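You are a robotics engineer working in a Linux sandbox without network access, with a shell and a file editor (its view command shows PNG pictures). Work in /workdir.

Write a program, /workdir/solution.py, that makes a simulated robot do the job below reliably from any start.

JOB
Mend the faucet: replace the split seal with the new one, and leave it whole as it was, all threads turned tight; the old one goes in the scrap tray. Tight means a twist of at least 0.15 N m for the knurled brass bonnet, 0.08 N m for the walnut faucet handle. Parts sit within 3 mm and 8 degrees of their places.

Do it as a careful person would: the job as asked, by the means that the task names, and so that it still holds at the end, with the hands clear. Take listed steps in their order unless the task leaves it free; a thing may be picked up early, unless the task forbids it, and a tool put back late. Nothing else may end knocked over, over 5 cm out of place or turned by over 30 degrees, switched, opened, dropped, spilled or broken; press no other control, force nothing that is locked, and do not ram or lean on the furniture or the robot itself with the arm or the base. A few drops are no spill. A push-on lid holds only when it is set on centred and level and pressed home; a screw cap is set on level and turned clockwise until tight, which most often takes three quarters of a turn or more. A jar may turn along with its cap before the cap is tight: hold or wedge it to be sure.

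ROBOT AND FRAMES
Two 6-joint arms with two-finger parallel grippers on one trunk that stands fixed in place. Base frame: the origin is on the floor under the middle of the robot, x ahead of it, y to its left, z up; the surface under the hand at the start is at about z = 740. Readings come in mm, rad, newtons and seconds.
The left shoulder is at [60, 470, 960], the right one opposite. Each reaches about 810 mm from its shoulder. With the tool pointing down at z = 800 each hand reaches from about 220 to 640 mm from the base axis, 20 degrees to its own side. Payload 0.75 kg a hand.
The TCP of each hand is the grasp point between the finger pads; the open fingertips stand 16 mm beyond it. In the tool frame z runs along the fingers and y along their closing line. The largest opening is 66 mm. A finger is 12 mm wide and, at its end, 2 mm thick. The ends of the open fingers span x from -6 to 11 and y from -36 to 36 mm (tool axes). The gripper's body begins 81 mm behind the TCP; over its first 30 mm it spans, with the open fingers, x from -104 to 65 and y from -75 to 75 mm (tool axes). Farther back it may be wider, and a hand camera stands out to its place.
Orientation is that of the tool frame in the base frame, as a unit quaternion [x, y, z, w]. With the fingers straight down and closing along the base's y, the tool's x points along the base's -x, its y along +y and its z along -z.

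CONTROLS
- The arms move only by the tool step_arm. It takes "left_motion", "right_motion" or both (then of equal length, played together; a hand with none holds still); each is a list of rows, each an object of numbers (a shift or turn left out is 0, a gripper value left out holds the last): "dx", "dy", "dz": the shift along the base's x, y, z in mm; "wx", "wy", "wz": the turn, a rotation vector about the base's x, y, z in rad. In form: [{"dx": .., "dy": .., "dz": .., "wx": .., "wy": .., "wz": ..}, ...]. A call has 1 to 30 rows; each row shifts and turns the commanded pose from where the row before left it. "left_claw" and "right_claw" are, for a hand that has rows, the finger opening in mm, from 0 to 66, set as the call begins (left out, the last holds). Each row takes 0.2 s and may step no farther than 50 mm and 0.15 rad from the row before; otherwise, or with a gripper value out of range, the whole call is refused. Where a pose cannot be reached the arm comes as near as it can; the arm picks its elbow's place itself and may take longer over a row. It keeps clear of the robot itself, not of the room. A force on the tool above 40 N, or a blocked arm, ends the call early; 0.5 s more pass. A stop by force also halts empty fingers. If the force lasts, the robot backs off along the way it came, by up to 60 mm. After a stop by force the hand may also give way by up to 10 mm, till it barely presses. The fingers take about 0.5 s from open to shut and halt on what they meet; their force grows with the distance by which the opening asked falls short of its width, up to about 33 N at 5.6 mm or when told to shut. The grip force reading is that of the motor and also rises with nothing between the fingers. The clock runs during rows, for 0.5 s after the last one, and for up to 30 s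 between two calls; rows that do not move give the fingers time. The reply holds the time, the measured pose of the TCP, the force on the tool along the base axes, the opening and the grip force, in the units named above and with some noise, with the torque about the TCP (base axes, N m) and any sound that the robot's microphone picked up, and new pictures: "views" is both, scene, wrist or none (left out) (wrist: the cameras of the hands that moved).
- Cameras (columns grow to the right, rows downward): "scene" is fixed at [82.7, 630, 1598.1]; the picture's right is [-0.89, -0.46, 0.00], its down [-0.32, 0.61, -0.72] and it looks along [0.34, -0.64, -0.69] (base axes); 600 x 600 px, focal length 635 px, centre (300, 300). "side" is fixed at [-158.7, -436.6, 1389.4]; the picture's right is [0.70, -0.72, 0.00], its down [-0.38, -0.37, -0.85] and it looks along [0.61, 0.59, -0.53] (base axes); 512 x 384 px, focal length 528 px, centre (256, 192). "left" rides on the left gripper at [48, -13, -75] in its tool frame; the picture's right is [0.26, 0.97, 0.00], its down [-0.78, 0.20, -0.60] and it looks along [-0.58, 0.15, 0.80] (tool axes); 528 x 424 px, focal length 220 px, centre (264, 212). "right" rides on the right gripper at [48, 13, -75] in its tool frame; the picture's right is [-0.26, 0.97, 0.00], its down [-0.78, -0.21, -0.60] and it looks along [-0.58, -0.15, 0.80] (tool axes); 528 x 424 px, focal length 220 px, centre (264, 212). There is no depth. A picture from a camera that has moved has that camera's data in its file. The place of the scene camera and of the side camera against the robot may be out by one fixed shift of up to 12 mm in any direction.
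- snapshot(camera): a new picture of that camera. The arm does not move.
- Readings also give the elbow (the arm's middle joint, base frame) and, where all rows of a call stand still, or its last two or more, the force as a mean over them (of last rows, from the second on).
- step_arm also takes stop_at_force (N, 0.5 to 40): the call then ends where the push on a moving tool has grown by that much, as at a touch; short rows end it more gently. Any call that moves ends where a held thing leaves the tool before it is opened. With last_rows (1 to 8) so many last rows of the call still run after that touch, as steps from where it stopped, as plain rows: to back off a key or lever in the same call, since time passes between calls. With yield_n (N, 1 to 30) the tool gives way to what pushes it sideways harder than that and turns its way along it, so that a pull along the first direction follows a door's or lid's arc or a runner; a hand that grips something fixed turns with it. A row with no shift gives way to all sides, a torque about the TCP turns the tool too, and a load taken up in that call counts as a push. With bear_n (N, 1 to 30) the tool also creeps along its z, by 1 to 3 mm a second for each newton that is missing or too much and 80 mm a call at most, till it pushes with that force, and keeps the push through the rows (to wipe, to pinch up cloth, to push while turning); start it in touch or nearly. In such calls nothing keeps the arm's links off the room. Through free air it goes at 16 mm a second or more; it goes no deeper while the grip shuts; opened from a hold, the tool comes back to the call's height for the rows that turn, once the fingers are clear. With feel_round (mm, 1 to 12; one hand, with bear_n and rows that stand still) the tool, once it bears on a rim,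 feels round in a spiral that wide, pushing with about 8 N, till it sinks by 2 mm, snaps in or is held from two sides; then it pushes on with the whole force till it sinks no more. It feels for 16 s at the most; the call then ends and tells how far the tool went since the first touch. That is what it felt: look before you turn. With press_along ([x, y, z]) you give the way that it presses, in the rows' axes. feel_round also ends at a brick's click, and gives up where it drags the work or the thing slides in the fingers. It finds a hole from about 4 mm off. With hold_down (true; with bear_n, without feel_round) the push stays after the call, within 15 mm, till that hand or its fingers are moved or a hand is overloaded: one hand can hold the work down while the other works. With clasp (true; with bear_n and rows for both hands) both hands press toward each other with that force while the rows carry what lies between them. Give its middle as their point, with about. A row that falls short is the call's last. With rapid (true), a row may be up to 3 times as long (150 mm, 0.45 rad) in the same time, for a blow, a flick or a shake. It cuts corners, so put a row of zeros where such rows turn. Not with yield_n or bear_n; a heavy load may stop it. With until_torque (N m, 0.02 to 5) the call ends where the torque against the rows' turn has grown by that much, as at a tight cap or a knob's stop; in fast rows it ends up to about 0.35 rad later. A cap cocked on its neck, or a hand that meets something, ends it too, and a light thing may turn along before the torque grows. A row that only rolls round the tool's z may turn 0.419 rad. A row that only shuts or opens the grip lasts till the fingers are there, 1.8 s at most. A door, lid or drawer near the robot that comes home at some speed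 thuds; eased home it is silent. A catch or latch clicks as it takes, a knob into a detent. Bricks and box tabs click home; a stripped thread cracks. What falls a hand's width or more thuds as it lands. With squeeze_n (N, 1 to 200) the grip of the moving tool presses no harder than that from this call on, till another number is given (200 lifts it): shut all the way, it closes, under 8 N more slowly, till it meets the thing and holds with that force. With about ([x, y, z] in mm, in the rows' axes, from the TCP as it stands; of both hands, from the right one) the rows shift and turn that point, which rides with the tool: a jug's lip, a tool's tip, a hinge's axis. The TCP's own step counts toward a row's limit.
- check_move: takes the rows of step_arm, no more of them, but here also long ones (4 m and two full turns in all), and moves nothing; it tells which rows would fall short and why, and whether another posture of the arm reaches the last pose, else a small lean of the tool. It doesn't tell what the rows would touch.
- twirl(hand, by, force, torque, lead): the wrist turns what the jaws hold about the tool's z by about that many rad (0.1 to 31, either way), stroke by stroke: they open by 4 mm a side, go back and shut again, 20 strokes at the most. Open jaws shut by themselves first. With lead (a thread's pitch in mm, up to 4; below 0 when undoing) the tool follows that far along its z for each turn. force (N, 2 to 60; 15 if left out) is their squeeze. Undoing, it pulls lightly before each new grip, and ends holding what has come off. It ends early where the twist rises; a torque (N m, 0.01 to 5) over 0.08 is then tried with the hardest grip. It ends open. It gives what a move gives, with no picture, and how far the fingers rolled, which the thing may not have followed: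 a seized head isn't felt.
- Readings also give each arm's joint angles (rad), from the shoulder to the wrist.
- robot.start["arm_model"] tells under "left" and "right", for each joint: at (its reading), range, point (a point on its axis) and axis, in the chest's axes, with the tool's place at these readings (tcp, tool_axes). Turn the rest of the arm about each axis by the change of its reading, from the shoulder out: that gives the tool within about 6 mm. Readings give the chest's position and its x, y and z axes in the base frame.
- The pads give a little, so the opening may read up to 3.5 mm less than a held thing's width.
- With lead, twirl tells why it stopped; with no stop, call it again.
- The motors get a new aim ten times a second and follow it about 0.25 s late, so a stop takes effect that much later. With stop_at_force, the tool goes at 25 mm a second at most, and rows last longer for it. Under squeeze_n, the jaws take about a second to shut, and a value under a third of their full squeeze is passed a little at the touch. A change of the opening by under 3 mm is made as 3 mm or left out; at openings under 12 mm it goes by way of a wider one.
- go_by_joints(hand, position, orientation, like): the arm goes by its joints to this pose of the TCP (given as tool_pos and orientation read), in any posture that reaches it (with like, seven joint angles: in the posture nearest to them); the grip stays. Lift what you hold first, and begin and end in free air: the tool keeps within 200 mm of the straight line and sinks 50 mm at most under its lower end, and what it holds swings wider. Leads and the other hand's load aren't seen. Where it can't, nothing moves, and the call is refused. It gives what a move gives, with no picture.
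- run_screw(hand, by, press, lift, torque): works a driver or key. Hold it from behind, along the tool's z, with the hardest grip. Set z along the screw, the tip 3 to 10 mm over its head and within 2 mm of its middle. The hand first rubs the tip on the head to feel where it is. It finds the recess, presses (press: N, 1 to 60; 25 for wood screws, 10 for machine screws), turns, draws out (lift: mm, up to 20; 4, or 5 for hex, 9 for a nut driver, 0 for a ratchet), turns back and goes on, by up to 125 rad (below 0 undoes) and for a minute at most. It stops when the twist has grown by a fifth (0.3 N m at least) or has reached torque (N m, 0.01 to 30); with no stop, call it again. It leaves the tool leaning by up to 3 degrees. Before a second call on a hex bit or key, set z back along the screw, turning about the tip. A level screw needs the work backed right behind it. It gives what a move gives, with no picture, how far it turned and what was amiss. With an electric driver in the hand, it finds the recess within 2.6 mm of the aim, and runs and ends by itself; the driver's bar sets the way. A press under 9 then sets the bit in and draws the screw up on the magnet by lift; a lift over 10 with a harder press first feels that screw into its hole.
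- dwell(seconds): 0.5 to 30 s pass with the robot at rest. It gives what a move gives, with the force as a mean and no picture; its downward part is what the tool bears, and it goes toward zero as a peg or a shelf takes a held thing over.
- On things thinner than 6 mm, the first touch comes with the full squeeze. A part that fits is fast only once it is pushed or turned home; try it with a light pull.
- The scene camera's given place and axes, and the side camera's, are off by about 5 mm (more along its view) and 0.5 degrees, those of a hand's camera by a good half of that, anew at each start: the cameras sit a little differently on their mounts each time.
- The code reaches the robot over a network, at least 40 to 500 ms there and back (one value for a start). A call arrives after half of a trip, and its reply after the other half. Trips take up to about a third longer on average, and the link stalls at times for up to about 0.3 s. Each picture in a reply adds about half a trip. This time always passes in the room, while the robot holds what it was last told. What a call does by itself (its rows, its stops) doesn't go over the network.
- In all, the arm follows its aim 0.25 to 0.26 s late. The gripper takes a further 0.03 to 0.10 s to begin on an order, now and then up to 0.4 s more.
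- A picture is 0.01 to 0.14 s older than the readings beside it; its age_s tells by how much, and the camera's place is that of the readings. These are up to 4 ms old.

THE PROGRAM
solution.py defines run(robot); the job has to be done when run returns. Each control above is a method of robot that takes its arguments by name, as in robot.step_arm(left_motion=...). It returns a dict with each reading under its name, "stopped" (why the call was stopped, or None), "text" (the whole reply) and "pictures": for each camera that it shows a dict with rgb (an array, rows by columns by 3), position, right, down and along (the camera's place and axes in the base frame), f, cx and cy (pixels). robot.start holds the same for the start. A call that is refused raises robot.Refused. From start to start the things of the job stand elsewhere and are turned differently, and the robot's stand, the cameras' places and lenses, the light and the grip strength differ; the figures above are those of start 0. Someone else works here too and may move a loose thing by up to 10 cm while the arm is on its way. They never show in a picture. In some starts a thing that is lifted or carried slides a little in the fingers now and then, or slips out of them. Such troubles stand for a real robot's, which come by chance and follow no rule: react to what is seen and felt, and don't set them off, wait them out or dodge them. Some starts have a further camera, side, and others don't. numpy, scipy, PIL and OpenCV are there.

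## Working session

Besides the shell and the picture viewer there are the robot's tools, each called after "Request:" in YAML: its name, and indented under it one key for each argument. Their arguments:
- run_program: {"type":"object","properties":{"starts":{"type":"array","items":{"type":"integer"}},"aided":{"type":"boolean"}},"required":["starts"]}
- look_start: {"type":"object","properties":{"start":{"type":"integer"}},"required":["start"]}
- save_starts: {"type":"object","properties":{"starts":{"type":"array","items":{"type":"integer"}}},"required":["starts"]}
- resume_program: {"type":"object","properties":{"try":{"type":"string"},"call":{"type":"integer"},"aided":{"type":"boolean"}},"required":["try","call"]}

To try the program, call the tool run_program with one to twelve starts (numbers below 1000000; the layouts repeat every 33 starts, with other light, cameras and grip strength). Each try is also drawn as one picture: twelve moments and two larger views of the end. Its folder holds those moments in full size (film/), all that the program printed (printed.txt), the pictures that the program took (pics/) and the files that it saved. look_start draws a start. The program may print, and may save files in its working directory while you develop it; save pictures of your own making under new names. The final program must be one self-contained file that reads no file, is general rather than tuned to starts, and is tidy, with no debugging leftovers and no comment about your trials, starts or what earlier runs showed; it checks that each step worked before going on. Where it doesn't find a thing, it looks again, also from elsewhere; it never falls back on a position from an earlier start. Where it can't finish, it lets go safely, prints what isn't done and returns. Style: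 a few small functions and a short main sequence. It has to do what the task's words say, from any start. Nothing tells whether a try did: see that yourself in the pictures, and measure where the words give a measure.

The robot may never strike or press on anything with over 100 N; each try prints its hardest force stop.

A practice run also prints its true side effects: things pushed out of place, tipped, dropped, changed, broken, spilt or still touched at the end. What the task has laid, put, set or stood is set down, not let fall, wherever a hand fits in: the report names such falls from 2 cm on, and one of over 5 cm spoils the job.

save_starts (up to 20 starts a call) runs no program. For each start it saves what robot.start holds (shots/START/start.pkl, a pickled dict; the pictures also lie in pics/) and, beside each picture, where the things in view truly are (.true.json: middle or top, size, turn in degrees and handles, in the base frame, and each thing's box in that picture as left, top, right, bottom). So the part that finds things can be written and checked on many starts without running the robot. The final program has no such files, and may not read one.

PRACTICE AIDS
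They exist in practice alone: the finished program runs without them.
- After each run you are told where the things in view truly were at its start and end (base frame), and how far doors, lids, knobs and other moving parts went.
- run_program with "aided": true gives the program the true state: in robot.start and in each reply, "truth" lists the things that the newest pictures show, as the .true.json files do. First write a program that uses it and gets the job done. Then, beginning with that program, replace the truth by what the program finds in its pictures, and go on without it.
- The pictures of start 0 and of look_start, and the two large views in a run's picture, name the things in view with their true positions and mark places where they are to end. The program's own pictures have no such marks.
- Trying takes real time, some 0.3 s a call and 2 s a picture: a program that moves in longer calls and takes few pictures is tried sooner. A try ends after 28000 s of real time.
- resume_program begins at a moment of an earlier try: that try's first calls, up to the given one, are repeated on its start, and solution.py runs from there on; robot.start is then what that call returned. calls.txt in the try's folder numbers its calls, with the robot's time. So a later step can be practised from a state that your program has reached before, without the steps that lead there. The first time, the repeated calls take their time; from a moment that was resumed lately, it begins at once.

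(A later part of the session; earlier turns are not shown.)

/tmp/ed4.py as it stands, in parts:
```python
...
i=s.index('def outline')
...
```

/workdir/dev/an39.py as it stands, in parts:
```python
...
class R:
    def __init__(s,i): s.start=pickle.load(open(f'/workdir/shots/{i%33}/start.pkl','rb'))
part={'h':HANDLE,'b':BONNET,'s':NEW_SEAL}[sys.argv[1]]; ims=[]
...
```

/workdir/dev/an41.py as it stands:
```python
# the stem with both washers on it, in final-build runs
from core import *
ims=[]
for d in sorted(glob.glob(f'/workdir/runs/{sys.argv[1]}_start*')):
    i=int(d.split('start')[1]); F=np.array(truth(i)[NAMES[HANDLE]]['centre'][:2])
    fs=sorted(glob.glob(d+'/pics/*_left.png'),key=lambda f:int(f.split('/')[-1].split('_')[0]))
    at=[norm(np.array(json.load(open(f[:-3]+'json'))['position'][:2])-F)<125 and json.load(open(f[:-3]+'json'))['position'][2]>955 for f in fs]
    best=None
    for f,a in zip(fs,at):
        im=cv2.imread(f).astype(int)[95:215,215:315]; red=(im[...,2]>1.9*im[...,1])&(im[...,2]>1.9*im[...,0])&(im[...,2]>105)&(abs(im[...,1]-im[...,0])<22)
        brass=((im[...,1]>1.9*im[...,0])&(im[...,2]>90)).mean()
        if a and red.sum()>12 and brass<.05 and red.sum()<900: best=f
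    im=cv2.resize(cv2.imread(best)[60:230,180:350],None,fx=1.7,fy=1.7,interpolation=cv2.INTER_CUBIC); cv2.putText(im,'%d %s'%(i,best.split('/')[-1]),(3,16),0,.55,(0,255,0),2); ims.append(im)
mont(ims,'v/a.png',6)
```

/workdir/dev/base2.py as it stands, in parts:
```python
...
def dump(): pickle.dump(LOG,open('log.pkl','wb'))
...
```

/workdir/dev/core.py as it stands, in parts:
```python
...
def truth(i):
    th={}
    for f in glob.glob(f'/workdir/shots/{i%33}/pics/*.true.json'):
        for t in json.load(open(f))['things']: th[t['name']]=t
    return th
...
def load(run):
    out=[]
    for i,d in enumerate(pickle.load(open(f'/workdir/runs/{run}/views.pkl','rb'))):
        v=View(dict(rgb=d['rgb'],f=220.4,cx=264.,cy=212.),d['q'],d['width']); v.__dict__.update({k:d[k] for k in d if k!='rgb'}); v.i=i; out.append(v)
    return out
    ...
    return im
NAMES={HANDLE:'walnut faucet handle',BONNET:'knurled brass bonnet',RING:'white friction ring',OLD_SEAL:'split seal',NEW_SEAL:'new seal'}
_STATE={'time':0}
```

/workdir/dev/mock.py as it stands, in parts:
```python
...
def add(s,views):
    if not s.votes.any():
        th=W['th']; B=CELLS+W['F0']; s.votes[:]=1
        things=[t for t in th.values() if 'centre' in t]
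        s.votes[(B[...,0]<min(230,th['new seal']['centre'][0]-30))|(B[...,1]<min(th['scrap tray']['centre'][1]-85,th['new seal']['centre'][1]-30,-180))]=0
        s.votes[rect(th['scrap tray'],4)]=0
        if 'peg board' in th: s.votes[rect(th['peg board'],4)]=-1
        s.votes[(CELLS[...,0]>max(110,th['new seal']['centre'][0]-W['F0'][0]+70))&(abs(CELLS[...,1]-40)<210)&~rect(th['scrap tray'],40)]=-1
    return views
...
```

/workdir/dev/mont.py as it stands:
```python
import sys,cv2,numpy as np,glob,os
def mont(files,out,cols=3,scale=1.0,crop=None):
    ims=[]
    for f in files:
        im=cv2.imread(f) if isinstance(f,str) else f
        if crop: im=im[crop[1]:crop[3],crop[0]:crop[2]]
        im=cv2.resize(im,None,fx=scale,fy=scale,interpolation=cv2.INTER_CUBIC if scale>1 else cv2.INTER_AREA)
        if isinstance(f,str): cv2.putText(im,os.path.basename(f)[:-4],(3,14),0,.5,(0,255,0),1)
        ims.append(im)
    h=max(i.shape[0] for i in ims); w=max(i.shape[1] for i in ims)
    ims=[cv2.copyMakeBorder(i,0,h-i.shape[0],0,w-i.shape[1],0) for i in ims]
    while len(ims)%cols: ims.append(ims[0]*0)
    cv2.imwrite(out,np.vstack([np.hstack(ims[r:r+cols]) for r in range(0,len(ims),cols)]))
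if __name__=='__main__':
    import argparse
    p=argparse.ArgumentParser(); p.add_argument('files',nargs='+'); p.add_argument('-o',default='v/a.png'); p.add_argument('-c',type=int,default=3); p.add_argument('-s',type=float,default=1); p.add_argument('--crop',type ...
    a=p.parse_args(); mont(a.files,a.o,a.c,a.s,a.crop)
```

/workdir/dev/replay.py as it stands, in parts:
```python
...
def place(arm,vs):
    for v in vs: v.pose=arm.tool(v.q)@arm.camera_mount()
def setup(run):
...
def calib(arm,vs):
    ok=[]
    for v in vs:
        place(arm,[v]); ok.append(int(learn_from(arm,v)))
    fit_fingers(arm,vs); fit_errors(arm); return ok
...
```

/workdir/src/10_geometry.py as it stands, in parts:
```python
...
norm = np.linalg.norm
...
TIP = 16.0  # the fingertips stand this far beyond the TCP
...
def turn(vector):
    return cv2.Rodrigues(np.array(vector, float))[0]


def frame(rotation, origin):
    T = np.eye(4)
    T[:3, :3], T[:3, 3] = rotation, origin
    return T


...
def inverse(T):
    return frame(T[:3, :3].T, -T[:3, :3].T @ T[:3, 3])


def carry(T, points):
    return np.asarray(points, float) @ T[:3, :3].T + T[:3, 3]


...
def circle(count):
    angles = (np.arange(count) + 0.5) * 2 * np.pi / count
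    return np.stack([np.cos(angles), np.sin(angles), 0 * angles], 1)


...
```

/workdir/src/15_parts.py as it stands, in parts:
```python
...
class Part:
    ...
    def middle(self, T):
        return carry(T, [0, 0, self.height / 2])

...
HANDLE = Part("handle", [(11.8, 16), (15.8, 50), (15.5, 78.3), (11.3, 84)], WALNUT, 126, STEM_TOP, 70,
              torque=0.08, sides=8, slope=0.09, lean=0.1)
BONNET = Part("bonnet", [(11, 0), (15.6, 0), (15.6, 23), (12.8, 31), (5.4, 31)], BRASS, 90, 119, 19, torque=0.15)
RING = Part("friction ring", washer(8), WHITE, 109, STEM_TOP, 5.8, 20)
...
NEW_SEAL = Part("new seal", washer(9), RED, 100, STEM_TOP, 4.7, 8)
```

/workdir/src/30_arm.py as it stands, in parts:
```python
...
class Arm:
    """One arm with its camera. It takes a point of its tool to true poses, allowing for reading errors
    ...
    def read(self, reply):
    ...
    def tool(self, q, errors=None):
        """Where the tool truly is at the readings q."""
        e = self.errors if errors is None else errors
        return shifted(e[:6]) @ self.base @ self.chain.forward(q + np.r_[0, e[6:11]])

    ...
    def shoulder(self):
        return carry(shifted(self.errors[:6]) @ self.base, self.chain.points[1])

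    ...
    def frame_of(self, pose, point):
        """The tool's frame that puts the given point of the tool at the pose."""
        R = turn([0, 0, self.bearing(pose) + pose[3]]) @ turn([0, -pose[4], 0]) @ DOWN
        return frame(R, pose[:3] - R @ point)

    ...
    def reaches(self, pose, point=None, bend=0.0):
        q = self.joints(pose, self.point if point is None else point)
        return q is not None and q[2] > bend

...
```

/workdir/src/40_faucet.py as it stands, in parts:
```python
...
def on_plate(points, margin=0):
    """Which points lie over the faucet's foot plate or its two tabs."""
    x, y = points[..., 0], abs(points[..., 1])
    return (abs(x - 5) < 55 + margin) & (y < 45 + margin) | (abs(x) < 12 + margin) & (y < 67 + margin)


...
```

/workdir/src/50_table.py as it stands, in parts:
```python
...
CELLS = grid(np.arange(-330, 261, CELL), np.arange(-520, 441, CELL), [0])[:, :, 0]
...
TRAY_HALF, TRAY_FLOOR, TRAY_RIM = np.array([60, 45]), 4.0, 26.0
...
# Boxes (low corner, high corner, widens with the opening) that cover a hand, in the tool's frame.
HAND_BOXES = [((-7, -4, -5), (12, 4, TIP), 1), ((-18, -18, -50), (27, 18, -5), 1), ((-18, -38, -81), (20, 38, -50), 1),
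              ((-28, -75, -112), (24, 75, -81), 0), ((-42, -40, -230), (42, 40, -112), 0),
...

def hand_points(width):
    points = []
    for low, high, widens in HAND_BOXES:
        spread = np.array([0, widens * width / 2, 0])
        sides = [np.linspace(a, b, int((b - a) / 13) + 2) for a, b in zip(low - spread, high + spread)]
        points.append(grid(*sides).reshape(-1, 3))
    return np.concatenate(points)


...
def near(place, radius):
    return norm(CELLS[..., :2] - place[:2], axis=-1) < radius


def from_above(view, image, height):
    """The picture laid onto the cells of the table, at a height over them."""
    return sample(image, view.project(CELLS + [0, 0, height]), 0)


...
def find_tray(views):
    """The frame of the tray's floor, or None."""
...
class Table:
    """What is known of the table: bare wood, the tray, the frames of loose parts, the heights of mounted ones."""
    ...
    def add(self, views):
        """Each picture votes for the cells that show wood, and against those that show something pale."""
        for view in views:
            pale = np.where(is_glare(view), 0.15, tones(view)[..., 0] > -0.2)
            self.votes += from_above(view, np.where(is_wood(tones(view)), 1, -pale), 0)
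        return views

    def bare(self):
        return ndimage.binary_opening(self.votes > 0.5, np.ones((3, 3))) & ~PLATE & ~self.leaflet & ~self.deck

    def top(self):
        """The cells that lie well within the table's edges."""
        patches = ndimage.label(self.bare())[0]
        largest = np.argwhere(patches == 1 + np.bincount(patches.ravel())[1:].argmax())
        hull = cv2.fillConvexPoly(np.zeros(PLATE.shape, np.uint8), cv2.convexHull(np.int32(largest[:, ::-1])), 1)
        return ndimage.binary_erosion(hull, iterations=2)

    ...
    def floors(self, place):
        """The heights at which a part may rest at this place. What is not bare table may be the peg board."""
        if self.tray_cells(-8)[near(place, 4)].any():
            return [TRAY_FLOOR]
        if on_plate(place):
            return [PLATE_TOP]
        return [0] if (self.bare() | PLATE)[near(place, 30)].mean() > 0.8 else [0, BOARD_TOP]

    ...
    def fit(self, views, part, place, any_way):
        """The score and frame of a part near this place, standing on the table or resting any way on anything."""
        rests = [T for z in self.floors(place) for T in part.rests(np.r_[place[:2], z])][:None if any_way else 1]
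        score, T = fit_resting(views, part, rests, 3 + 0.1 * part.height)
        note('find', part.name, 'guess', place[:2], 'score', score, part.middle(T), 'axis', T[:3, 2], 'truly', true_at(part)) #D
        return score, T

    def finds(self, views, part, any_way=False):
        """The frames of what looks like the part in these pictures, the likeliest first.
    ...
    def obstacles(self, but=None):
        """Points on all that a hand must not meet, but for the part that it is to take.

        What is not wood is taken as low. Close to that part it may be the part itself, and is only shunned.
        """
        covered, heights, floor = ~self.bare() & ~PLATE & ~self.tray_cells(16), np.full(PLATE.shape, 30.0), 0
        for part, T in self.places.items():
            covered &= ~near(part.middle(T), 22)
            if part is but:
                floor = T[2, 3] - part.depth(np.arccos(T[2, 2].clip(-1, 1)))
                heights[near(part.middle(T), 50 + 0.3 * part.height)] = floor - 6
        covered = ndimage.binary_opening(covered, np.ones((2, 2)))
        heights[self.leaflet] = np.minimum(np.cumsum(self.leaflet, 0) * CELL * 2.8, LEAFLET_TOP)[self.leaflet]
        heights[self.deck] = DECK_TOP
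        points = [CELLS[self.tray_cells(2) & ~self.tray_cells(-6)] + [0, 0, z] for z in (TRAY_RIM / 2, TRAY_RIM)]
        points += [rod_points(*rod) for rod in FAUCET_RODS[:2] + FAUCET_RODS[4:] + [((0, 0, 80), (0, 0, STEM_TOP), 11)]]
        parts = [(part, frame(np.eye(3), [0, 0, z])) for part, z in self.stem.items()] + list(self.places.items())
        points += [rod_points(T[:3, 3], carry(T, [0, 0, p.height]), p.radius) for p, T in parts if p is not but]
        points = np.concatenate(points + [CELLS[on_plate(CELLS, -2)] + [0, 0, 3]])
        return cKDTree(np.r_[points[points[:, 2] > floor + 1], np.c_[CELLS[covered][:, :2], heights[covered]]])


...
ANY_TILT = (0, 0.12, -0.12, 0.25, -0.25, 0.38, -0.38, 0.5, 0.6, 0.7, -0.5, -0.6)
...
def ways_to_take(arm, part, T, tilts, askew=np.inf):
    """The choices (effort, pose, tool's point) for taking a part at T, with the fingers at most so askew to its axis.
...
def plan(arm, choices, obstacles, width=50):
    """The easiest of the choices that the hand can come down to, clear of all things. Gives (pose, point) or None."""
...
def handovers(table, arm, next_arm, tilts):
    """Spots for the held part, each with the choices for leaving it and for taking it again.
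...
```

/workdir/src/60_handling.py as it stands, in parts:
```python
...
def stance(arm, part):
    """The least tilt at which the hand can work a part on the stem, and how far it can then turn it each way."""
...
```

```bash
cd /workdir && cat > dev/an53.py <<'E'
"""148: why no grip beside the tray"""
import core
from replay import *
run='051_start148'
job,L,Rv=setup(run)
calib(job.left,L[:8]); place(job.left,L); calib(job.right,Rv[:7]); place(job.right,Rv)
t=job.table=Table(L[:8],job.left.shoulder()); t.add(Rv[:7]); t.stem={}
F=np.array([420,110,740])
print('tray',t.tray[:3,3]+F,np.degrees(np.arctan2(t.tray[1,0],t.tray[0,0])))
by={v.n:v for v in L+Rv}
for n in (347,349,359,360):
    T=find_tray([by[n]]); print(n,None if T is None else (T[:3,3]+F,np.degrees(np.arctan2(T[1,0],T[0,0]))))
for p,c in ((RING,(273,201,740)),(BONNET,(272,25,740)),(HANDLE,(304,111,740))): t.places[p]=frame(np.eye(3),c-F)
t.add([by[365],by[372]])
fs=t.finds([by[372]],NEW_SEAL,True); print([T[:3,3]+F for T in fs])
s,T=t.fit([by[376],by[379]],NEW_SEAL,NEW_SEAL.middle(fs[0])*[1,1,0],True); print(s,T[:3,3]+F,T[:3,2], t.floors(T[:3,3]))
t.places[NEW_SEAL]=T
pickle.dump(dict(t={k:v for k,v in t.__dict__.items() if k not in('places','lost','stem')},T=T,e=[(a.base,a.errors) for a in (job.left,job.right)],L=[v.__dict__ for v in L],R=[v.__dict__ for v in Rv]),open('/tmp/148.pkl','wb'))
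for tray in (t.tray,find_tray([by[347]])):
  if tray is None: continue
  t.tray=tray; print('in tray frame',carry(inverse(tray),T[:3,3]))
  ob=t.obstacles(but=NEW_SEAL); hand=hand_points(NEW_SEAL.opening)
  for a in (job.left,job.right):
    res=[]
    for e,pose,point in ways_to_take(a,NEW_SEAL,T,ANY_TILT):
        pts=carry(a.frame_of(pose,point),hand); d,i=ob.query(np.r_[pts,pts+[0,0,50]]); k=d.argmin()
        res.append((d.min(),pose[3:],hand[k%len(hand)],ob.data[i[k]],a.reaches(pose,point)))
    for r in sorted(res,key=lambda r:-r[0])[:6]: print(a.hand,*r)
E
python3 dev/an53.py
```

```text
tray [ 398. -102.  744.] 84.0
347 (array([394., -98., 744.]), np.float64(84.0))
349 (array([394., -98., 744.]), np.float64(96.00000000000001))
359 (array([394., -98., 744.]), np.float64(96.00000000000001))
360 (array([394., -98., 744.]), np.float64(96.00000000000001))
[array([469.54, -46.46, 749.7 ])]
0.7324503132591675 [467.89 -51.91 740.  ] [0. 0. 1.] [0]
in tray frame [ 57.12 -64.27  -4.  ]
left 5.764093697855344 [1.05 0.12] [ 27.   -36.7  -16.25] [  26. -204.   26.] False
left 5.66869453223452 [-2.1  -0.12] [-18.    12.23  -5.  ] [  26. -176.   26.] False
left 5.272464066531422 [-2.1   0.38] [ 62.   16.8 -92. ] [ 146.  -164.    78.4] False
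left 4.8928659191800055 [-1.4   0.38] [-18.   -12.23  -5.  ] [  30. -164.   26.] False
left 4.7411671727071605 [-2.45 -0.12] [-6.75 36.7  -5.  ] [  26. -196.   26.] False
left 4.562604436574718 [0.7  0.12] [ 15.75 -36.7   -5.  ] [  26. -196.   26.] False
right 5.544001113472897 [ 2.45 -0.12] [-18.    12.23  -5.  ] [  26. -176.   26.] True
right 5.451385886770684 [2.45 0.38] [ 62.   16.8 -92. ] [ 146.  -168.    78.4] False
right 5.424175727540397 [-0.7   0.12] [ 27.   -12.23 -16.25] [  22. -176.   26.] True
right 4.933971914639483 [-1.05  0.12] [ 15.75 -36.7   -5.  ] [  26. -192.   26.] True
right 4.56193658418584 [ 2.1  -0.12] [-6.75 36.7  -5.  ] [  26. -196.   26.] True
right 4.508522550104692 [-0.35  0.12] [15.75 12.23 -5.  ] [  30. -156.   26.] True
in tray frame [ 53.56 -68.66  -4.  ]
left 5.735450866409222 [1.05 0.12] [ 27.     0.   -16.25] [  22. -164.   26.] False
left 5.691825920725675 [-2.1  -0.12] [-18.   -12.23  -5.  ] [  22. -152.   26.] False
left 5.6073500016379265 [-2.45 -0.12] [-18.    12.23  -5.  ] [  22. -168.   26.] False
left 5.438675247535025 [0.7  0.12] [ 27.     0.   -16.25] [  22. -156.   26.] False
left 5.426050337964461 [1.4  0.12] [ 27.    12.23 -16.25] [  18. -164.   26.] False
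left 5.272464066531422 [-2.1   0.38] [ 62.   16.8 -92. ] [ 146.  -164.    78.4] False
right 5.645165626436983 [ 2.45 -0.12] [-18.   -12.23 -16.25] [  22. -152.   26.] True
right 5.639563469888916 [ 2.8  -0.12] [-18.   -12.23  -5.  ] [  22. -160.   26.] True
right 5.539236305087728 [-0.35  0.12] [ 27.    24.47 -16.25] [  14. -152.   26.] True
right 5.528174440062939 [ 2.1  -0.12] [-18.    12.23  -5.  ] [  22. -168.   26.] True
right 5.451385886770684 [2.45 0.38] [ 62.   16.8 -92. ] [ 146.  -168.    78.4] False
right 5.424175727540397 [-0.7   0.12] [ 27.   -12.23 -16.25] [  22. -176.   26.] True
```

```bash
cd /workdir; ls runs/*/views.pkl | sed 's/runs\///;s/\/views.pkl//' | tr '\n' ' '; cat dev/fing.py | head -40
```

```text
012_start24 012_start3 014_start24 014_start3 015_start3 016_start24 017_start0 017_start12 017_start14 017_start23 017_start4 017_start7 030_start75 034_start111 036_start111 036_start90 036_start91 036_start92 037_start91 037_start93 037_start94 037_start95 037_start96 037_start97 037_start98 037_start99 048_start1003 048_start1012 048_start1041 048_start1053 048_start1054 048_start1100 048_start1107 048_start1120 048_start124 048_start125 049_start1107 049_start1120 from core import *
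G0=dict(xa=8.,xb=-3.,k1=.2,k2=.35,k3=.25,t=1.5,w0=0.,z2=0.)
def fingers(G,w):
    E=[]; L=26
    for s in(-1,1):
        y=s*(w/2+G['w0'])
        E+=[line([G['xa']-1.5,y,16],[G['xb']+1.5,y,16],[0,-s*.5,1],8),line([G['xb']-2*G['k1'],y,14],[G['xb']-L*G['k1'],y,16-L],[-1,-s,0],16),
            line([G['xa']+3*G['k2'],y+s*(G['t']+3*G['k3']),13],[G['xa']+L*G['k2'],y+s*(G['t']+L*G['k3']),16-L],[1,0,1],16)]
    return np.concatenate(E)
data=[]
for s in (3,21,1,24,13,30,6,25):
    L=pickle.load(open(f'runs/009_start{s}/log.pkl','rb'))
    for h in('left','right'):
        R=[l['r'] for l in L if l['h']==h and h in l['r']['pictures']]
        X=inverse(toolpose(R[1],h))@campose(R[1]['pictures'][h])
        v=View(R[1]['pictures'][h],None,np.mean([r[h+'_width'] for r in R[:7]])); v.rgb=np.sort([r['pictures'][h]['rgb'] for r in R[:8]],0)[-2].astype('f4'); V=[v]
        V+=[View(r['pictures'][h],None,r[h+'_width']) for r in R if 25<r[h+'_width']<60 and h=='left']
        data.append([s,h,X,V,np.zeros(6)])
G=dict(G0)
def pose(d,x): return frame(d[2][:3,:3]@turn(x[3:]),d[2][:3,3]+x[:3])
for reach in(14,10,6,4,2,2):
    M=[[find_edges(v,v.rgb[...,0].copy(),fingers(G,v.width),reach,pose(d,d[4])) for v in d[3]] for d in data]
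    def res(G,d,x,m): return np.concatenate([misfit(v,(fingers(G,v.width)[:,0],a,n),pose(d,x))[hh>35] for v,(a,n,hh) in zip(d[3],m)])
    keys=[k for k in G if k!='z2']
    def fun(z):
        H=dict(G); H.update(zip(keys,z)); X=z[len(keys):].reshape(-1,6)
        return np.concatenate([res(H,d,x,m) for d,x,m in zip(data,X,M)]+[(X/[3,3,3,.006,.006,.006]).ravel()*.5])
    z=np.r_[[G[k] for k in keys],np.ravel([d[4] for d in data])]
    for it in range(3):
        r=fun(z); J=np.array([(fun(z+np.eye(len(z))[i]*1e-5)-r)/1e-5 for i in range(len(z))]).T; w=1/(1+(r/(.15*reach))**2); w[-96:]=1
        z-=np.linalg.solve(J.T@(J*w[:,None])+1e-6*np.eye(len(z)),J.T@(w*r))
    G.update(zip(keys,z))
    for d,x in zip(data,z[len(keys):].reshape(-1,6)): d[4]=x
    print({k:round(float(v),3) for k,v in G.items()},np.median(abs(fun(z))))
for d in data: print(d[0],d[1],'given',d[2][:3,3],'fit',pose(d,d[4])[:3,3],'rot',d[4][3:]*57.3, 'w',d[3][0].width)
mont([show(v,fingers(G,v.width)[:,0],pose=pose(d,d[4]),size=(790,400),c=(262,185)) for d in data[:2] for v in d[3]],'v/a.png',2)
```

```bash
cd /workdir && cat > dev/an54.py <<'E'
# where, within 100 mm of its place, can a flat seal / standing part be taken; and how near to the true tray do the true fingers come
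import core,os
from core import *
class R:
    def __init__(s,i): s.start=pickle.load(open(f'/workdir/shots/{i%33}/start.pkl','rb'))
def finger(w):
    P=[]
    for z in np.arange(16,-30,-2.):
        d=16-z; xs=np.linspace(-1.5-.34*d,9+.2*d,10); ys=np.linspace(0,2+.43*d,6)
        P+=[(x,s*(w/2+y),z) for x in xs for y in ys for s in(-1,1)]
    return np.array(P)
part={'h':HANDLE,'b':BONNET,'s':NEW_SEAL}[sys.argv[1]]; ims=[]; FI=finger(part.opening); tot=np.zeros(4)
for run in sys.argv[3:]:
    V=load(run); F0=V[-1].F0; i=int(run[9:]); arms=[Arm(R(i),h) for h in ('left','right')]
    for a in arms: a.base=frame(np.eye(3),-F0)
    S=[v for v in V if v.tag=='survey' and v.hand=='left']; t=Table(S,arms[0].shoulder())
    seal=(np.array(truth(i)['new seal']['centre'])-F0)*[1,1,0]; t.places[NEW_SEAL]=frame(np.eye(3),seal); homes={NEW_SEAL:seal}
    for p in (HANDLE,BONNET,RING):
        del t.stem[p]; a=arms[0]; tl=stance(a,p)[0]; a.held,a.point,a.upright=p,p.point(tl),tl; ob=t.obstacles()
        for spot,lv,tk in handovers(t,a,a,[tl]):
            if plan(a,lv,ob,p.opening) and plan(a,tk,ob,p.opening): break
        t.places[p]=frame(np.eye(3),spot); homes[p]=spot
    t.places={}; t.votes[near(seal,24)]=2
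    if part is HANDLE: t.stem={BONNET:90}
    im=np.median([from_above(v,v.rgb.astype('f4'),0) for v in S],0)[...,::-1]*.5; im[t.bare()]+=60; im[t.leaflet]=(200,200,200); im[t.deck]=(60,60,60)
    im=cv2.resize(im.clip(0,255).astype('u1'),None,fx=3,fy=3,interpolation=0)
    b=truth(i)['scrap']; TT=frame(turn([0,0,np.radians(b['yaw'])]),(np.array(b.get('centre',b.get('top')))-F0)*[1,1,0])
    beyond=lambda p:(np.abs(carry(inverse(TT),p)[...,:2])-TRAY_HALF).max(-1)
    free=near(homes[part],100)&~on_plate(CELLS,part.radius+4)&(beyond(CELLS)>part.radius+4)&t.top()&~t.leaflet
    b=truth(i).get('peg board')
    if b: free&=~(np.abs((CELLS-(np.array(b['centre'])-F0))@turn([0,0,np.radians(b['yaw'])]))[...,:2]<np.array(b['size'][:2])/2+part.radius+4).all(-1)
    n=np.zeros(4)
    for r,c in np.argwhere(free):
        if r%3 or c%3: continue
        T=t.places[part]=frame(np.eye(3),CELLS[r,c]); ob=t.obstacles(but=part); k=1
        for a in sorted(arms,key=lambda a:norm(a.shoulder()-T[:3,3])):
            ch=plan(a,ways_to_take(a,part,T,ANY_TILT),ob,part.opening)
            if ch:
                p=carry(a.frame_of(*ch),FI); p=p[p[:,2]<TRAY_RIM]; g=beyond(p).min() if len(p) else 9
                k=0 if g>1 else 2 if g>-2 else 3; break
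        n[k]+=1
        cv2.circle(im,(int(c*3+1),int(r*3+1)),3,[(0,200,0),(0,0,255),(0,255,255),(255,0,255)][k],-1)
    for p,h in homes.items(): cv2.putText(im,p.name[0],(int((h[1]+520)*.75)-4,int((h[0]+330)*.75)+4),0,.6,(255,255,0),2)
    im=im[40:380,90:560].copy()
    cv2.putText(im,'%s %s'%(run,n),(3,16),0,.5,(0,255,255),1); ims.append(im); print(run,n,flush=True); tot+=n
print('ok, none, close, touch',tot)
mont(ims,sys.argv[2],4)
E
python3 -c "
import sys;sys.path.insert(0,'dev')
from core import *
print(truth(16)['scrap'],truth(16)['scrap tray'])"
R1="030_start75 034_start111 036_start90 036_start91 036_start92 037_start93 037_start94 037_start95"; R2="037_start96 037_start97 037_start98 037_start99 048_start1003 048_start1012 048_start1041 048_start1100"
echo "$R1" > /tmp/R1; echo "$R2" > /tmp/R2
export OMP_NUM_THREADS=1 OPENBLAS_NUM_THREADS=1
(timeout 560 python3 dev/an54.py s v/a.png $R1 > /tmp/o1 2>&1 &) ; timeout 560 python3 dev/an54.py s v/b.png $R2; sleep 15; cat /tmp/o1
```

```text
{'name': 'scrap', 'top': [394.0, -97.0, 744.0], 'size': [114.0, 84.0], 'yaw': -93.0} {'name': 'scrap tray', 'centre': [394.0, -97.0, 753.0], 'size': [120.0, 90.0, 26.0], 'yaw': -93.0, 'tilt': 0, 'foot_top_z': [740.0, 766.0], 'box': [42, 46, 132, 130]}
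037_start96 [215.   0.   0.   0.]
037_start97 [158.   2.   0.   0.]
037_start98 [205.   0.   0.   0.]
037_start99 [194.   3.   0.   0.]
048_start1003 [213.   0.   0.   0.]
048_start1012 [135.   4.   0.   0.]
048_start1041 [179.   0.   0.   0.]
048_start1100 [208.   0.   0.   0.]
ok, none, close, touch [1507.    9.    0.    0.]
030_start75 [142.  15.   0.   0.]
034_start111 [105.  16.   0.   0.]
036_start90 [123.   2.   0.   0.]
036_start91 [165.   3.   0.   0.]
036_start92 [172.   9.   0.   0.]
037_start93 [164.   1.   0.   0.]
037_start94 [181.   1.   0.   0.]
```

```bash
cd /workdir && sleep 10; tail -2 /tmp/o1; python3 -c "
import cv2,numpy as np
cv2.imwrite('v/c.png',np.vstack([cv2.imread('v/a.png'),cv2.imread('v/b.png')]))"
```

```text
037_start95 [159.   4.   1.   0.]
ok, none, close, touch [1211.   51.    1.    0.]
```

View /workdir/v/c.png

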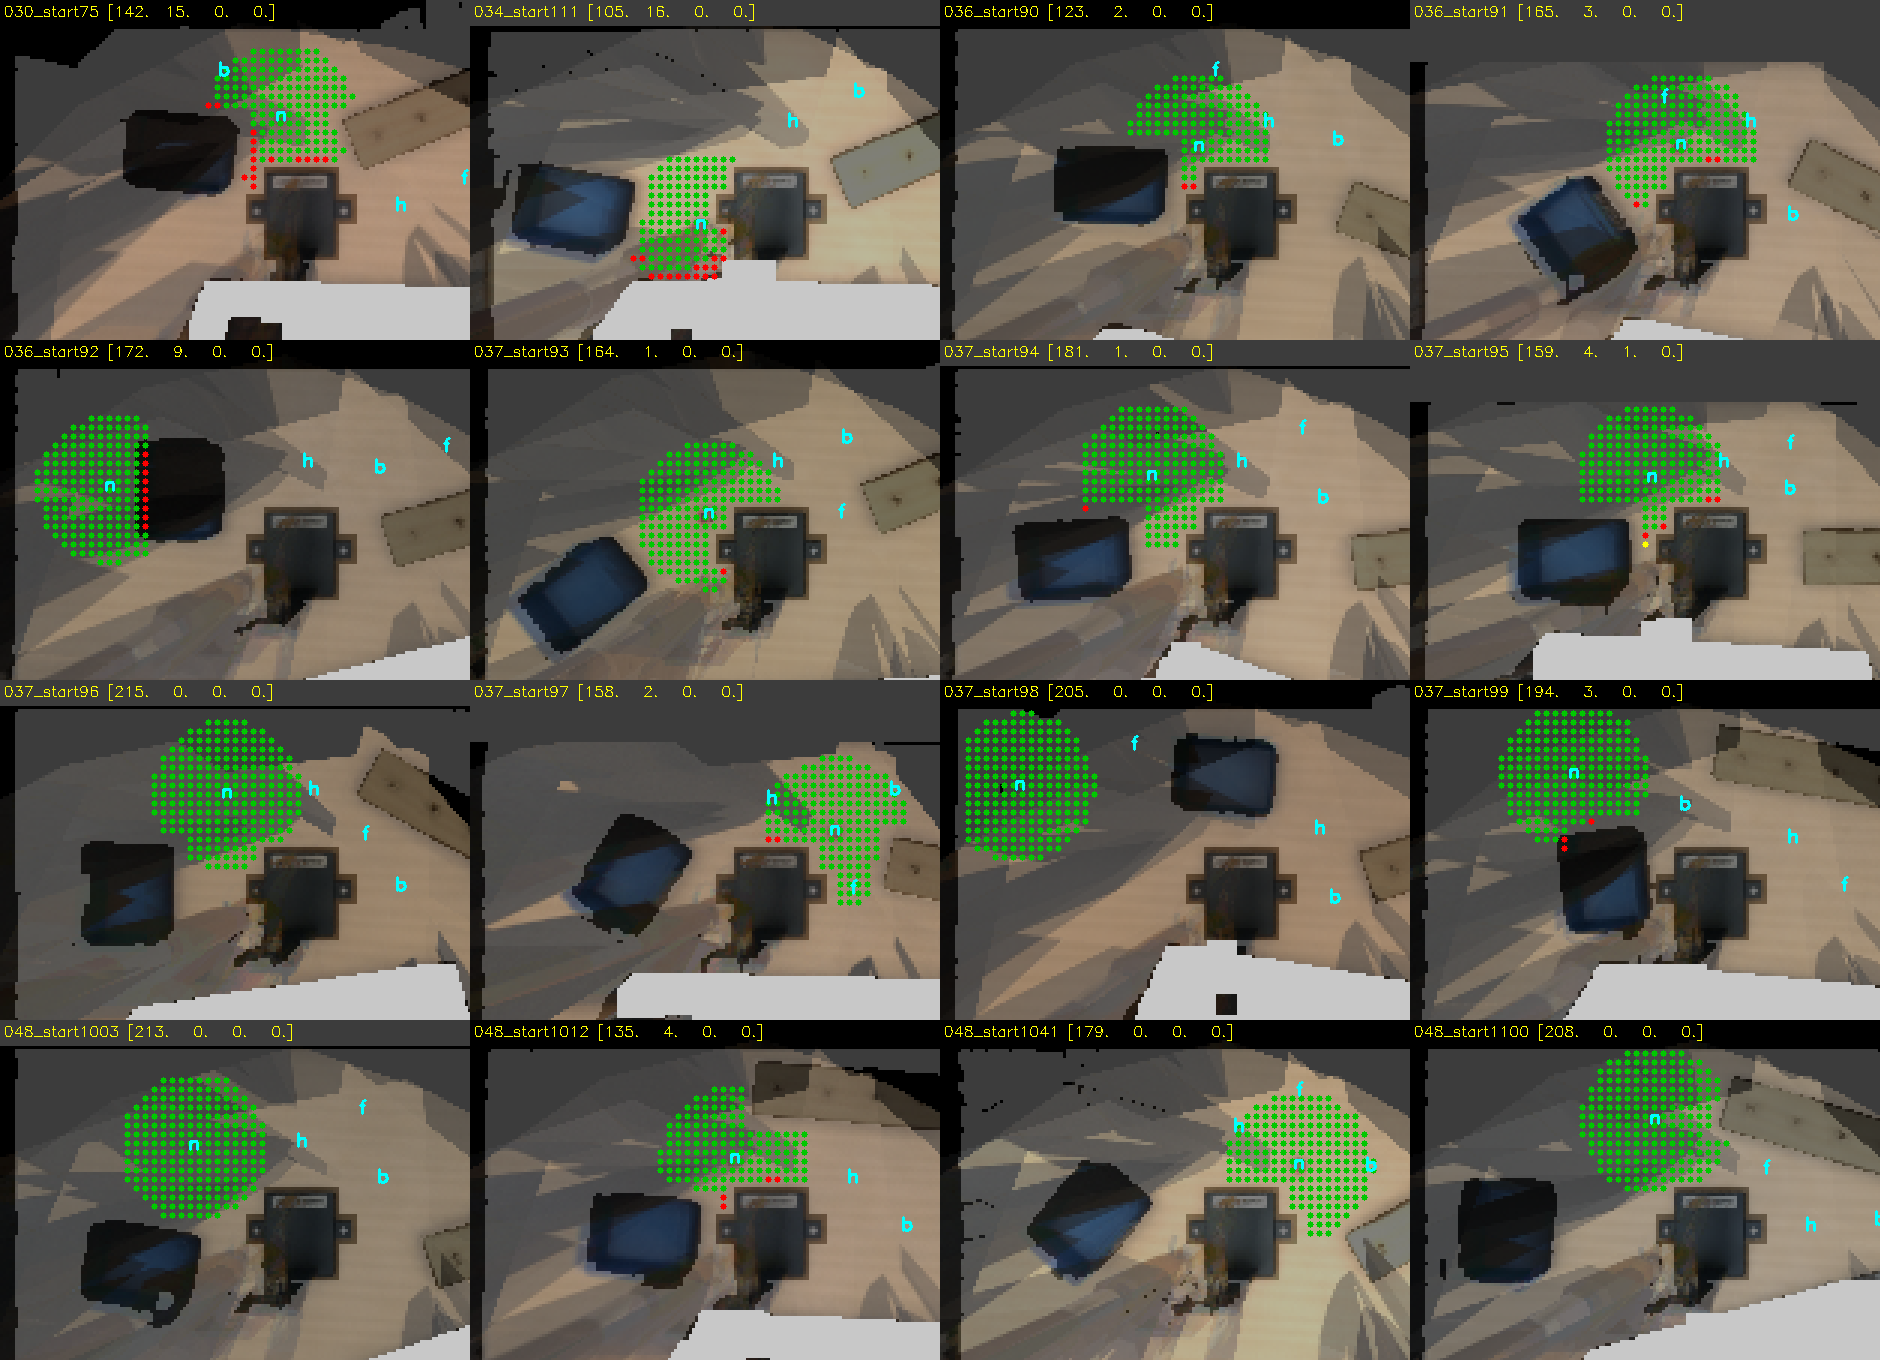

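```bash
cd /workdir && python3 - <<'E'
import sys;sys.path.insert(0,'dev')
p='src/50_table.py'; s=open(p).read()
old=s[s.index('HAND_BOXES = ['):s.index('\n\n\ndef hand_points')]
new='''HAND_BOXES = [((-5, -5, 6), (11, 5, TIP), 1), ((-9, -10, -7), (13, 10, 6), 1), ((-13, -15, -20), (17, 15, -14), 1),
              ((-18, -18, -50), (27, 18, -28), 1), ((-18, -38, -81), (20, 38, -50), 1),
              ((-28, -75, -112), (24, 75, -81), 0), ((-42, -40, -230), (42, 40, -112), 0),
              ((-105, -25, -135), (-28, 25, -88), 0), ((20, -28, -92), (62, 28, -62), 0)]'''
open(p,'w').write(s.replace(old,new))
E
export OMP_NUM_THREADS=1 OPENBLAS_NUM_THREADS=1
python3 dev/an53.py | grep right | head -12
timeout 520 python3 dev/an54.py s v/a.png $(cat /tmp/R1) > /tmp/o1 2>&1 & timeout 520 python3 dev/an54.py s v/b.png $(cat /tmp/R2); wait; cat /tmp/o1
```

```text
right 7.557392098961956 [2.45 0.25] [-9.   -5.74  6.  ] [  30. -156.   13.] False
right 5.997067268411124 [2.45 0.12] [-9.   -5.74  6.  ] [  30. -156.   13.] False
right 5.882701118856837 [2.8  0.25] [ -9.   -17.22   6.  ] [  30. -156.   13.] False
right 5.528974502250659 [-0.35  0.  ] [-105.   -12.5  -88. ] [ 154.  -128.   100.8] False
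right 5.458871815585246 [-1.05  0.  ] [ 13.  -28.7  -7. ] [  26. -188.   26.] False
right 5.451385886770684 [2.45 0.38] [ 62.   16.8 -92. ] [ 146.  -168.    78.4] False
right 11.366977768466429 [2.45 0.25] [-9.   -5.74  6.  ] [  26. -156.   13.] False
right 9.92779357528251 [2.45 0.12] [-9.   -5.74  6.  ] [  26. -156.   13.] False
right 9.01698260754698 [2.1  0.25] [-9.  28.7  6. ] [  22. -188.   13.] False
right 7.568632830178786 [2.1  0.12] [-9.  28.7  6. ] [  22. -188.   13.] False
right 7.206161194855962 [2.45 0.  ] [-13.   -11.23 -14.  ] [  26. -152.   26.] True
right 6.164500253438963 [-0.7   0.12] [ 17.    11.23 -14.  ] [  26. -152.   26.] True
037_start96 [215.   0.   0.   0.]
037_start97 [160.   0.   0.   0.]
037_start98 [205.   0.   0.   0.]
037_start99 [197.   0.   0.   0.]
048_start1003 [213.   0.   0.   0.]
048_start1012 [138.   1.   0.   0.]
048_start1041 [179.   0.   0.   0.]
048_start1100 [208.   0.   0.   0.]
ok, none, close, touch [1515.    1.    0.    0.]
030_start75 [154.   3.   0.   0.]
034_start111 [108.  13.   0.   0.]
036_start90 [123.   2.   0.   0.]
036_start91 [168.   0.   0.   0.]
036_start92 [174.   7.   0.   0.]
037_start93 [164.   1.   0.   0.]
037_start94 [182.   0.   0.   0.]
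037_start95 [162.   1.   1.   0.]
ok, none, close, touch [1235.   27.    1.    0.]
```

```bash
cd /workdir && sed -i 's/points = \[CELLS\[self.tray_cells(2) & ~self.tray_cells(-6)\]/points = [CELLS[self.tray_cells(-1) \& ~self.tray_cells(-6)]/' src/50_table.py && grep -n "tray_cells(-1)" src/50_table.py
export OMP_NUM_THREADS=1 OPENBLAS_NUM_THREADS=1
sed -i 's/for r in sorted(res,key=lambda r:-r\[0\])\[:6\]/for r in sorted([r for r in res if r[-1]],key=lambda r:-r[0])[:4]/' dev/an53.py
python3 dev/an53.py | tail -18
timeout 520 python3 dev/an54.py s v/a.png $(cat /tmp/R1) > /tmp/o1 2>&1 & timeout 520 python3 dev/an54.py s v/b.png $(cat /tmp/R2); wait; cat /tmp/o1
```

```text
183:        points = [CELLS[self.tray_cells(-1) & ~self.tray_cells(-6)] + [0, 0, z] for z in (TRAY_RIM / 2, TRAY_RIM)]
in tray frame [ 57.12 -64.27  -4.  ]
left 2.4831397630698246 [ 2.8 -0.5] [-105.     25.   -123.25] [-28.   -16.92  76.31] True
left 2.181696360882303 [-0.7  0.7] [ -9.  -28.7  -0.5] [  18. -160.   26.] True
left 1.8892823994817316 [-2.8 -0.5] [ -3.    11.23 -14.  ] [  26. -160.   26.] True
left 1.7799042109963357 [-0.35  0.5 ] [ -9.  -28.7  -0.5] [  22. -176.   26.] True
right 7.911764219405452 [2.45 0.  ] [-13.   0. -14.] [  26. -164.   26.] True
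right 6.910610835452976 [-0.7   0.12] [ 17.   0. -14.] [  26. -164.   26.] True
right 6.201041961979252 [2.8 0. ] [-13.   -11.23 -14.  ] [  26. -160.   26.] True
right 5.62580092231208 [2.1 0. ] [-9.   17.22 -7.  ] [  26. -176.   26.] True
in tray frame [ 53.56 -68.66  -4.  ]
left 2.9032648077712877 [0.  0.7] [ 17.  -33.7 -20. ] [   2. -156.   26.] True
left 2.7331205397848066 [0.35 0.5 ] [  7.   -22.47 -14.  ] [  22. -172.   26.] True
left 2.180934451952406 [-2.45 -0.6 ] [-13.   0. -20.] [  18. -156.   26.] True
left 2.1431210332502912 [-0.7  0.7] [  2.  -28.7   6. ] [  18. -156.   13.] True
right 10.811263100865553 [2.45 0.  ] [-13.   -11.23 -14.  ] [  22. -156.   26.] True
right 10.178961421937318 [-0.7   0.12] [ 17.    11.23 -14.  ] [  22. -156.   26.] True
right 8.46539618146033 [2.8 0. ] [ -9.   -17.22  -7.  ] [  22. -156.   26.] True
right 8.029519368839482 [2.1 0. ] [-13.   33.7 -14. ] [  18. -192.   26.] True
037_start96 [215.   0.   0.   0.]
037_start97 [160.   0.   0.   0.]
037_start98 [205.   0.   0.   0.]
037_start99 [196.   0.   1.   0.]
048_start1003 [213.   0.   0.   0.]
048_start1012 [138.   1.   0.   0.]
048_start1041 [179.   0.   0.   0.]
048_start1100 [208.   0.   0.   0.]
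ok, none, close, touch [1514.    1.    1.    0.]
030_start75 [155.   2.   0.   0.]
034_start111 [108.  13.   0.   0.]
036_start90 [123.   2.   0.   0.]
036_start91 [167.   0.   1.   0.]
036_start92 [181.   0.   0.   0.]
037_start93 [164.   1.   0.   0.]
037_start94 [182.   0.   0.   0.]
037_start95 [162.   0.   1.   1.]
ok, none, close, touch [1242.   18.    2.    1.]
```

```bash
cd /workdir; python3 - <<'E'
import cv2,numpy as np,glob,os,sys
sys.path.insert(0,'dev')
from mont import mont
fs=sorted(glob.glob('runs/051_start153/pics/*.png'),key=lambda f:int(os.path.basename(f).split('_')[0]))[12:]
print(len(fs))
ims=[cv2.putText(cv2.resize(cv2.imread(f),(176,141),interpolation=cv2.INTER_AREA),os.path.basename(f)[:-4],(2,135),0,.45,(0,255,0),1) for f in fs]
mont(ims,'v/b.png',11)
E
ls runs/051_start159/pics | grep right.png | tr '\n' ' '
```

```text
65
000_right.png 424_right.png 426_right.png 428_right.png 431_right.png 433_right.png 435_right.png 438_right.png 452_right.png 455_right.png 458_right.png 460_right.png 469_right.png 470_right.png 
```

View /workdir/v/b.png

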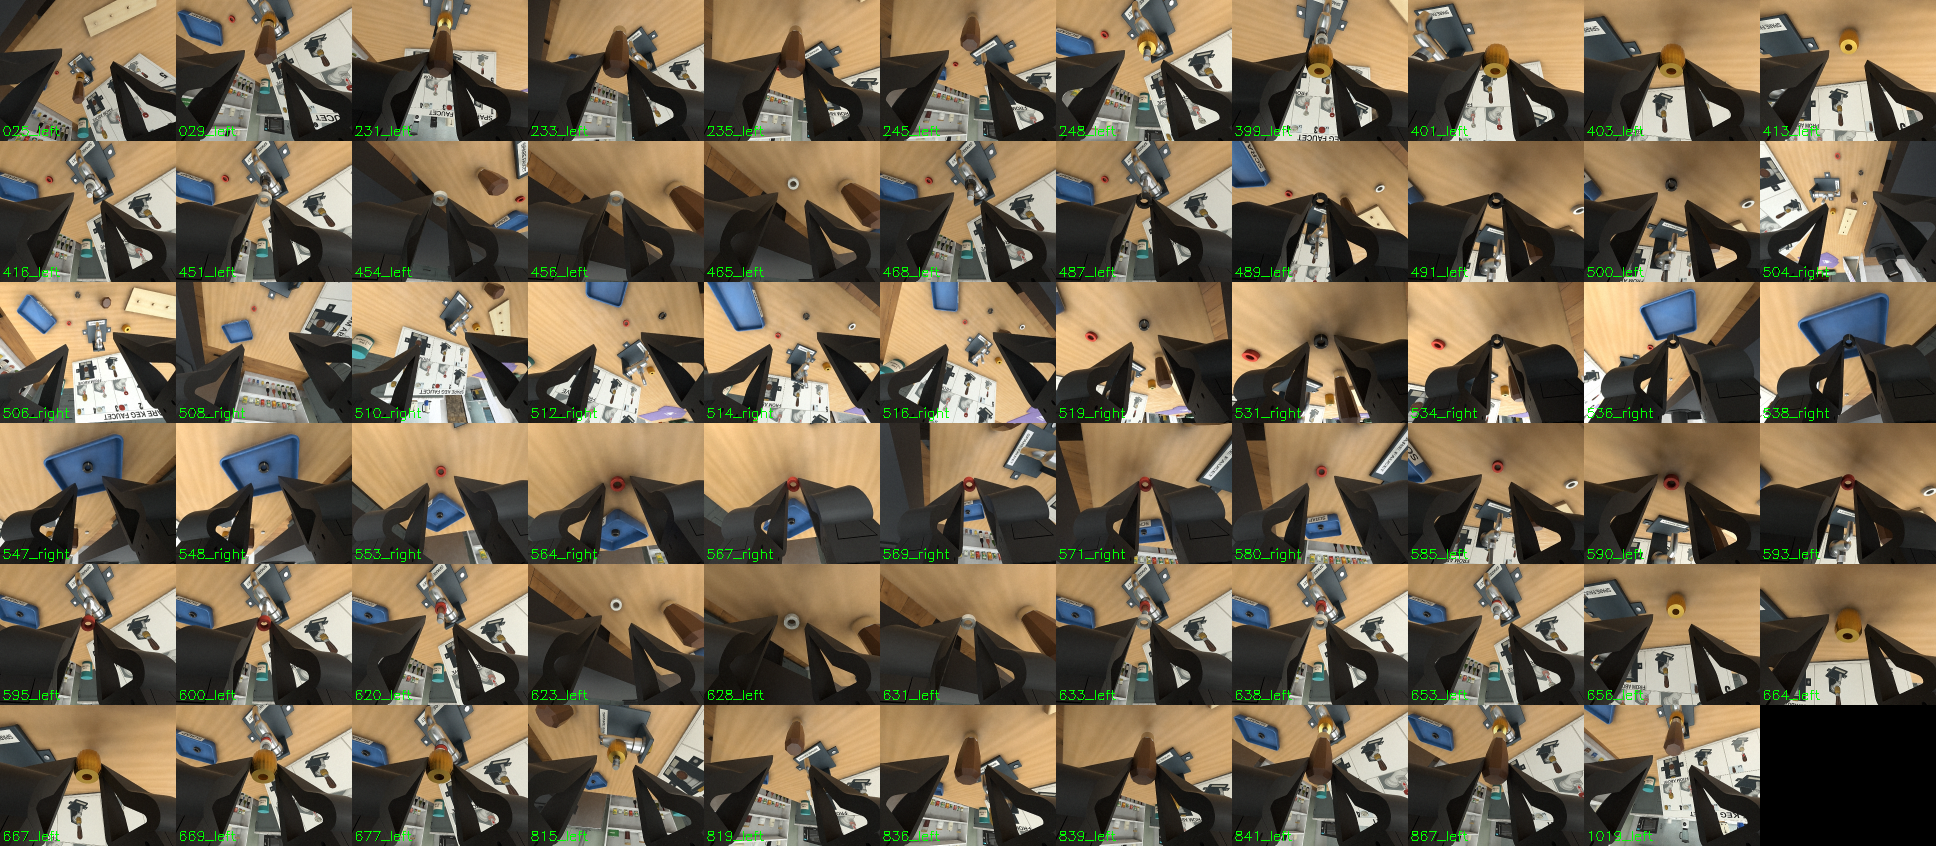

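```bash
cd /workdir && python3 - <<'E'
import cv2,numpy as np
n=['458_right','460_right','469_right']
ims=[cv2.putText(cv2.imread(f'runs/051_start159/pics/{k}.png'),k,(5,20),0,.7,(0,255,0),2) for k in n]
cv2.imwrite('v/b.png',np.hstack(ims))
E
cat > dev/an55.py <<'E'
import core
from replay import *
job,L,Rv=setup('051_start159')
calib(job.left,L[:8]); place(job.left,L); calib(job.right,Rv[:6]); place(job.right,Rv)
F=np.array([470,60,740])
for v in Rv:
    T=find_tray([v]); print(v.n,None if T is None else (T[:3,3]+F,np.degrees(np.arctan2(T[1,0],T[0,0]))), job.right.tool(v.q)[:3,3]+F)
E
python3 dev/an55.py; python3 dev/an41.py 051 2>&1 | tail -3
```

```text
424 (array([ 520., -168.,  744.]), np.float64(132.0)) [ 378.45  -74.02 1008.89]
426 (array([ 520., -172.,  744.]), np.float64(132.0)) [ 444.35 -108.27 1007.59]
428 (array([ 524., -172.,  744.]), np.float64(126.0)) [439.32 -91.77 998.31]
431 (array([ 520., -172.,  744.]), np.float64(132.0)) [ 413.32 -137.6   910.43]
433 None [325.95 -87.22 907.37]
435 (array([ 520., -172.,  744.]), np.float64(132.0)) [385.83 -87.78 997.3 ]
438 None [335.07 -29.77 807.2 ]
452 None [334.98 -29.45 757.48]
455 None [333.95 -31.84 786.02]
458 (array([ 520., -172.,  744.]), np.float64(126.0)) [ 526.9  -179.75  871.51]
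460 (array([ 516., -168.,  744.]), np.float64(132.0)) [ 525.72 -175.84  791.39]
469 (array([ 516., -164.,  744.]), np.float64(132.0)) [ 524.79 -181.48  803.31]
470 (array([ 516., -164.,  744.]), np.float64(132.0)) [ 524.79 -181.48  803.31]
```

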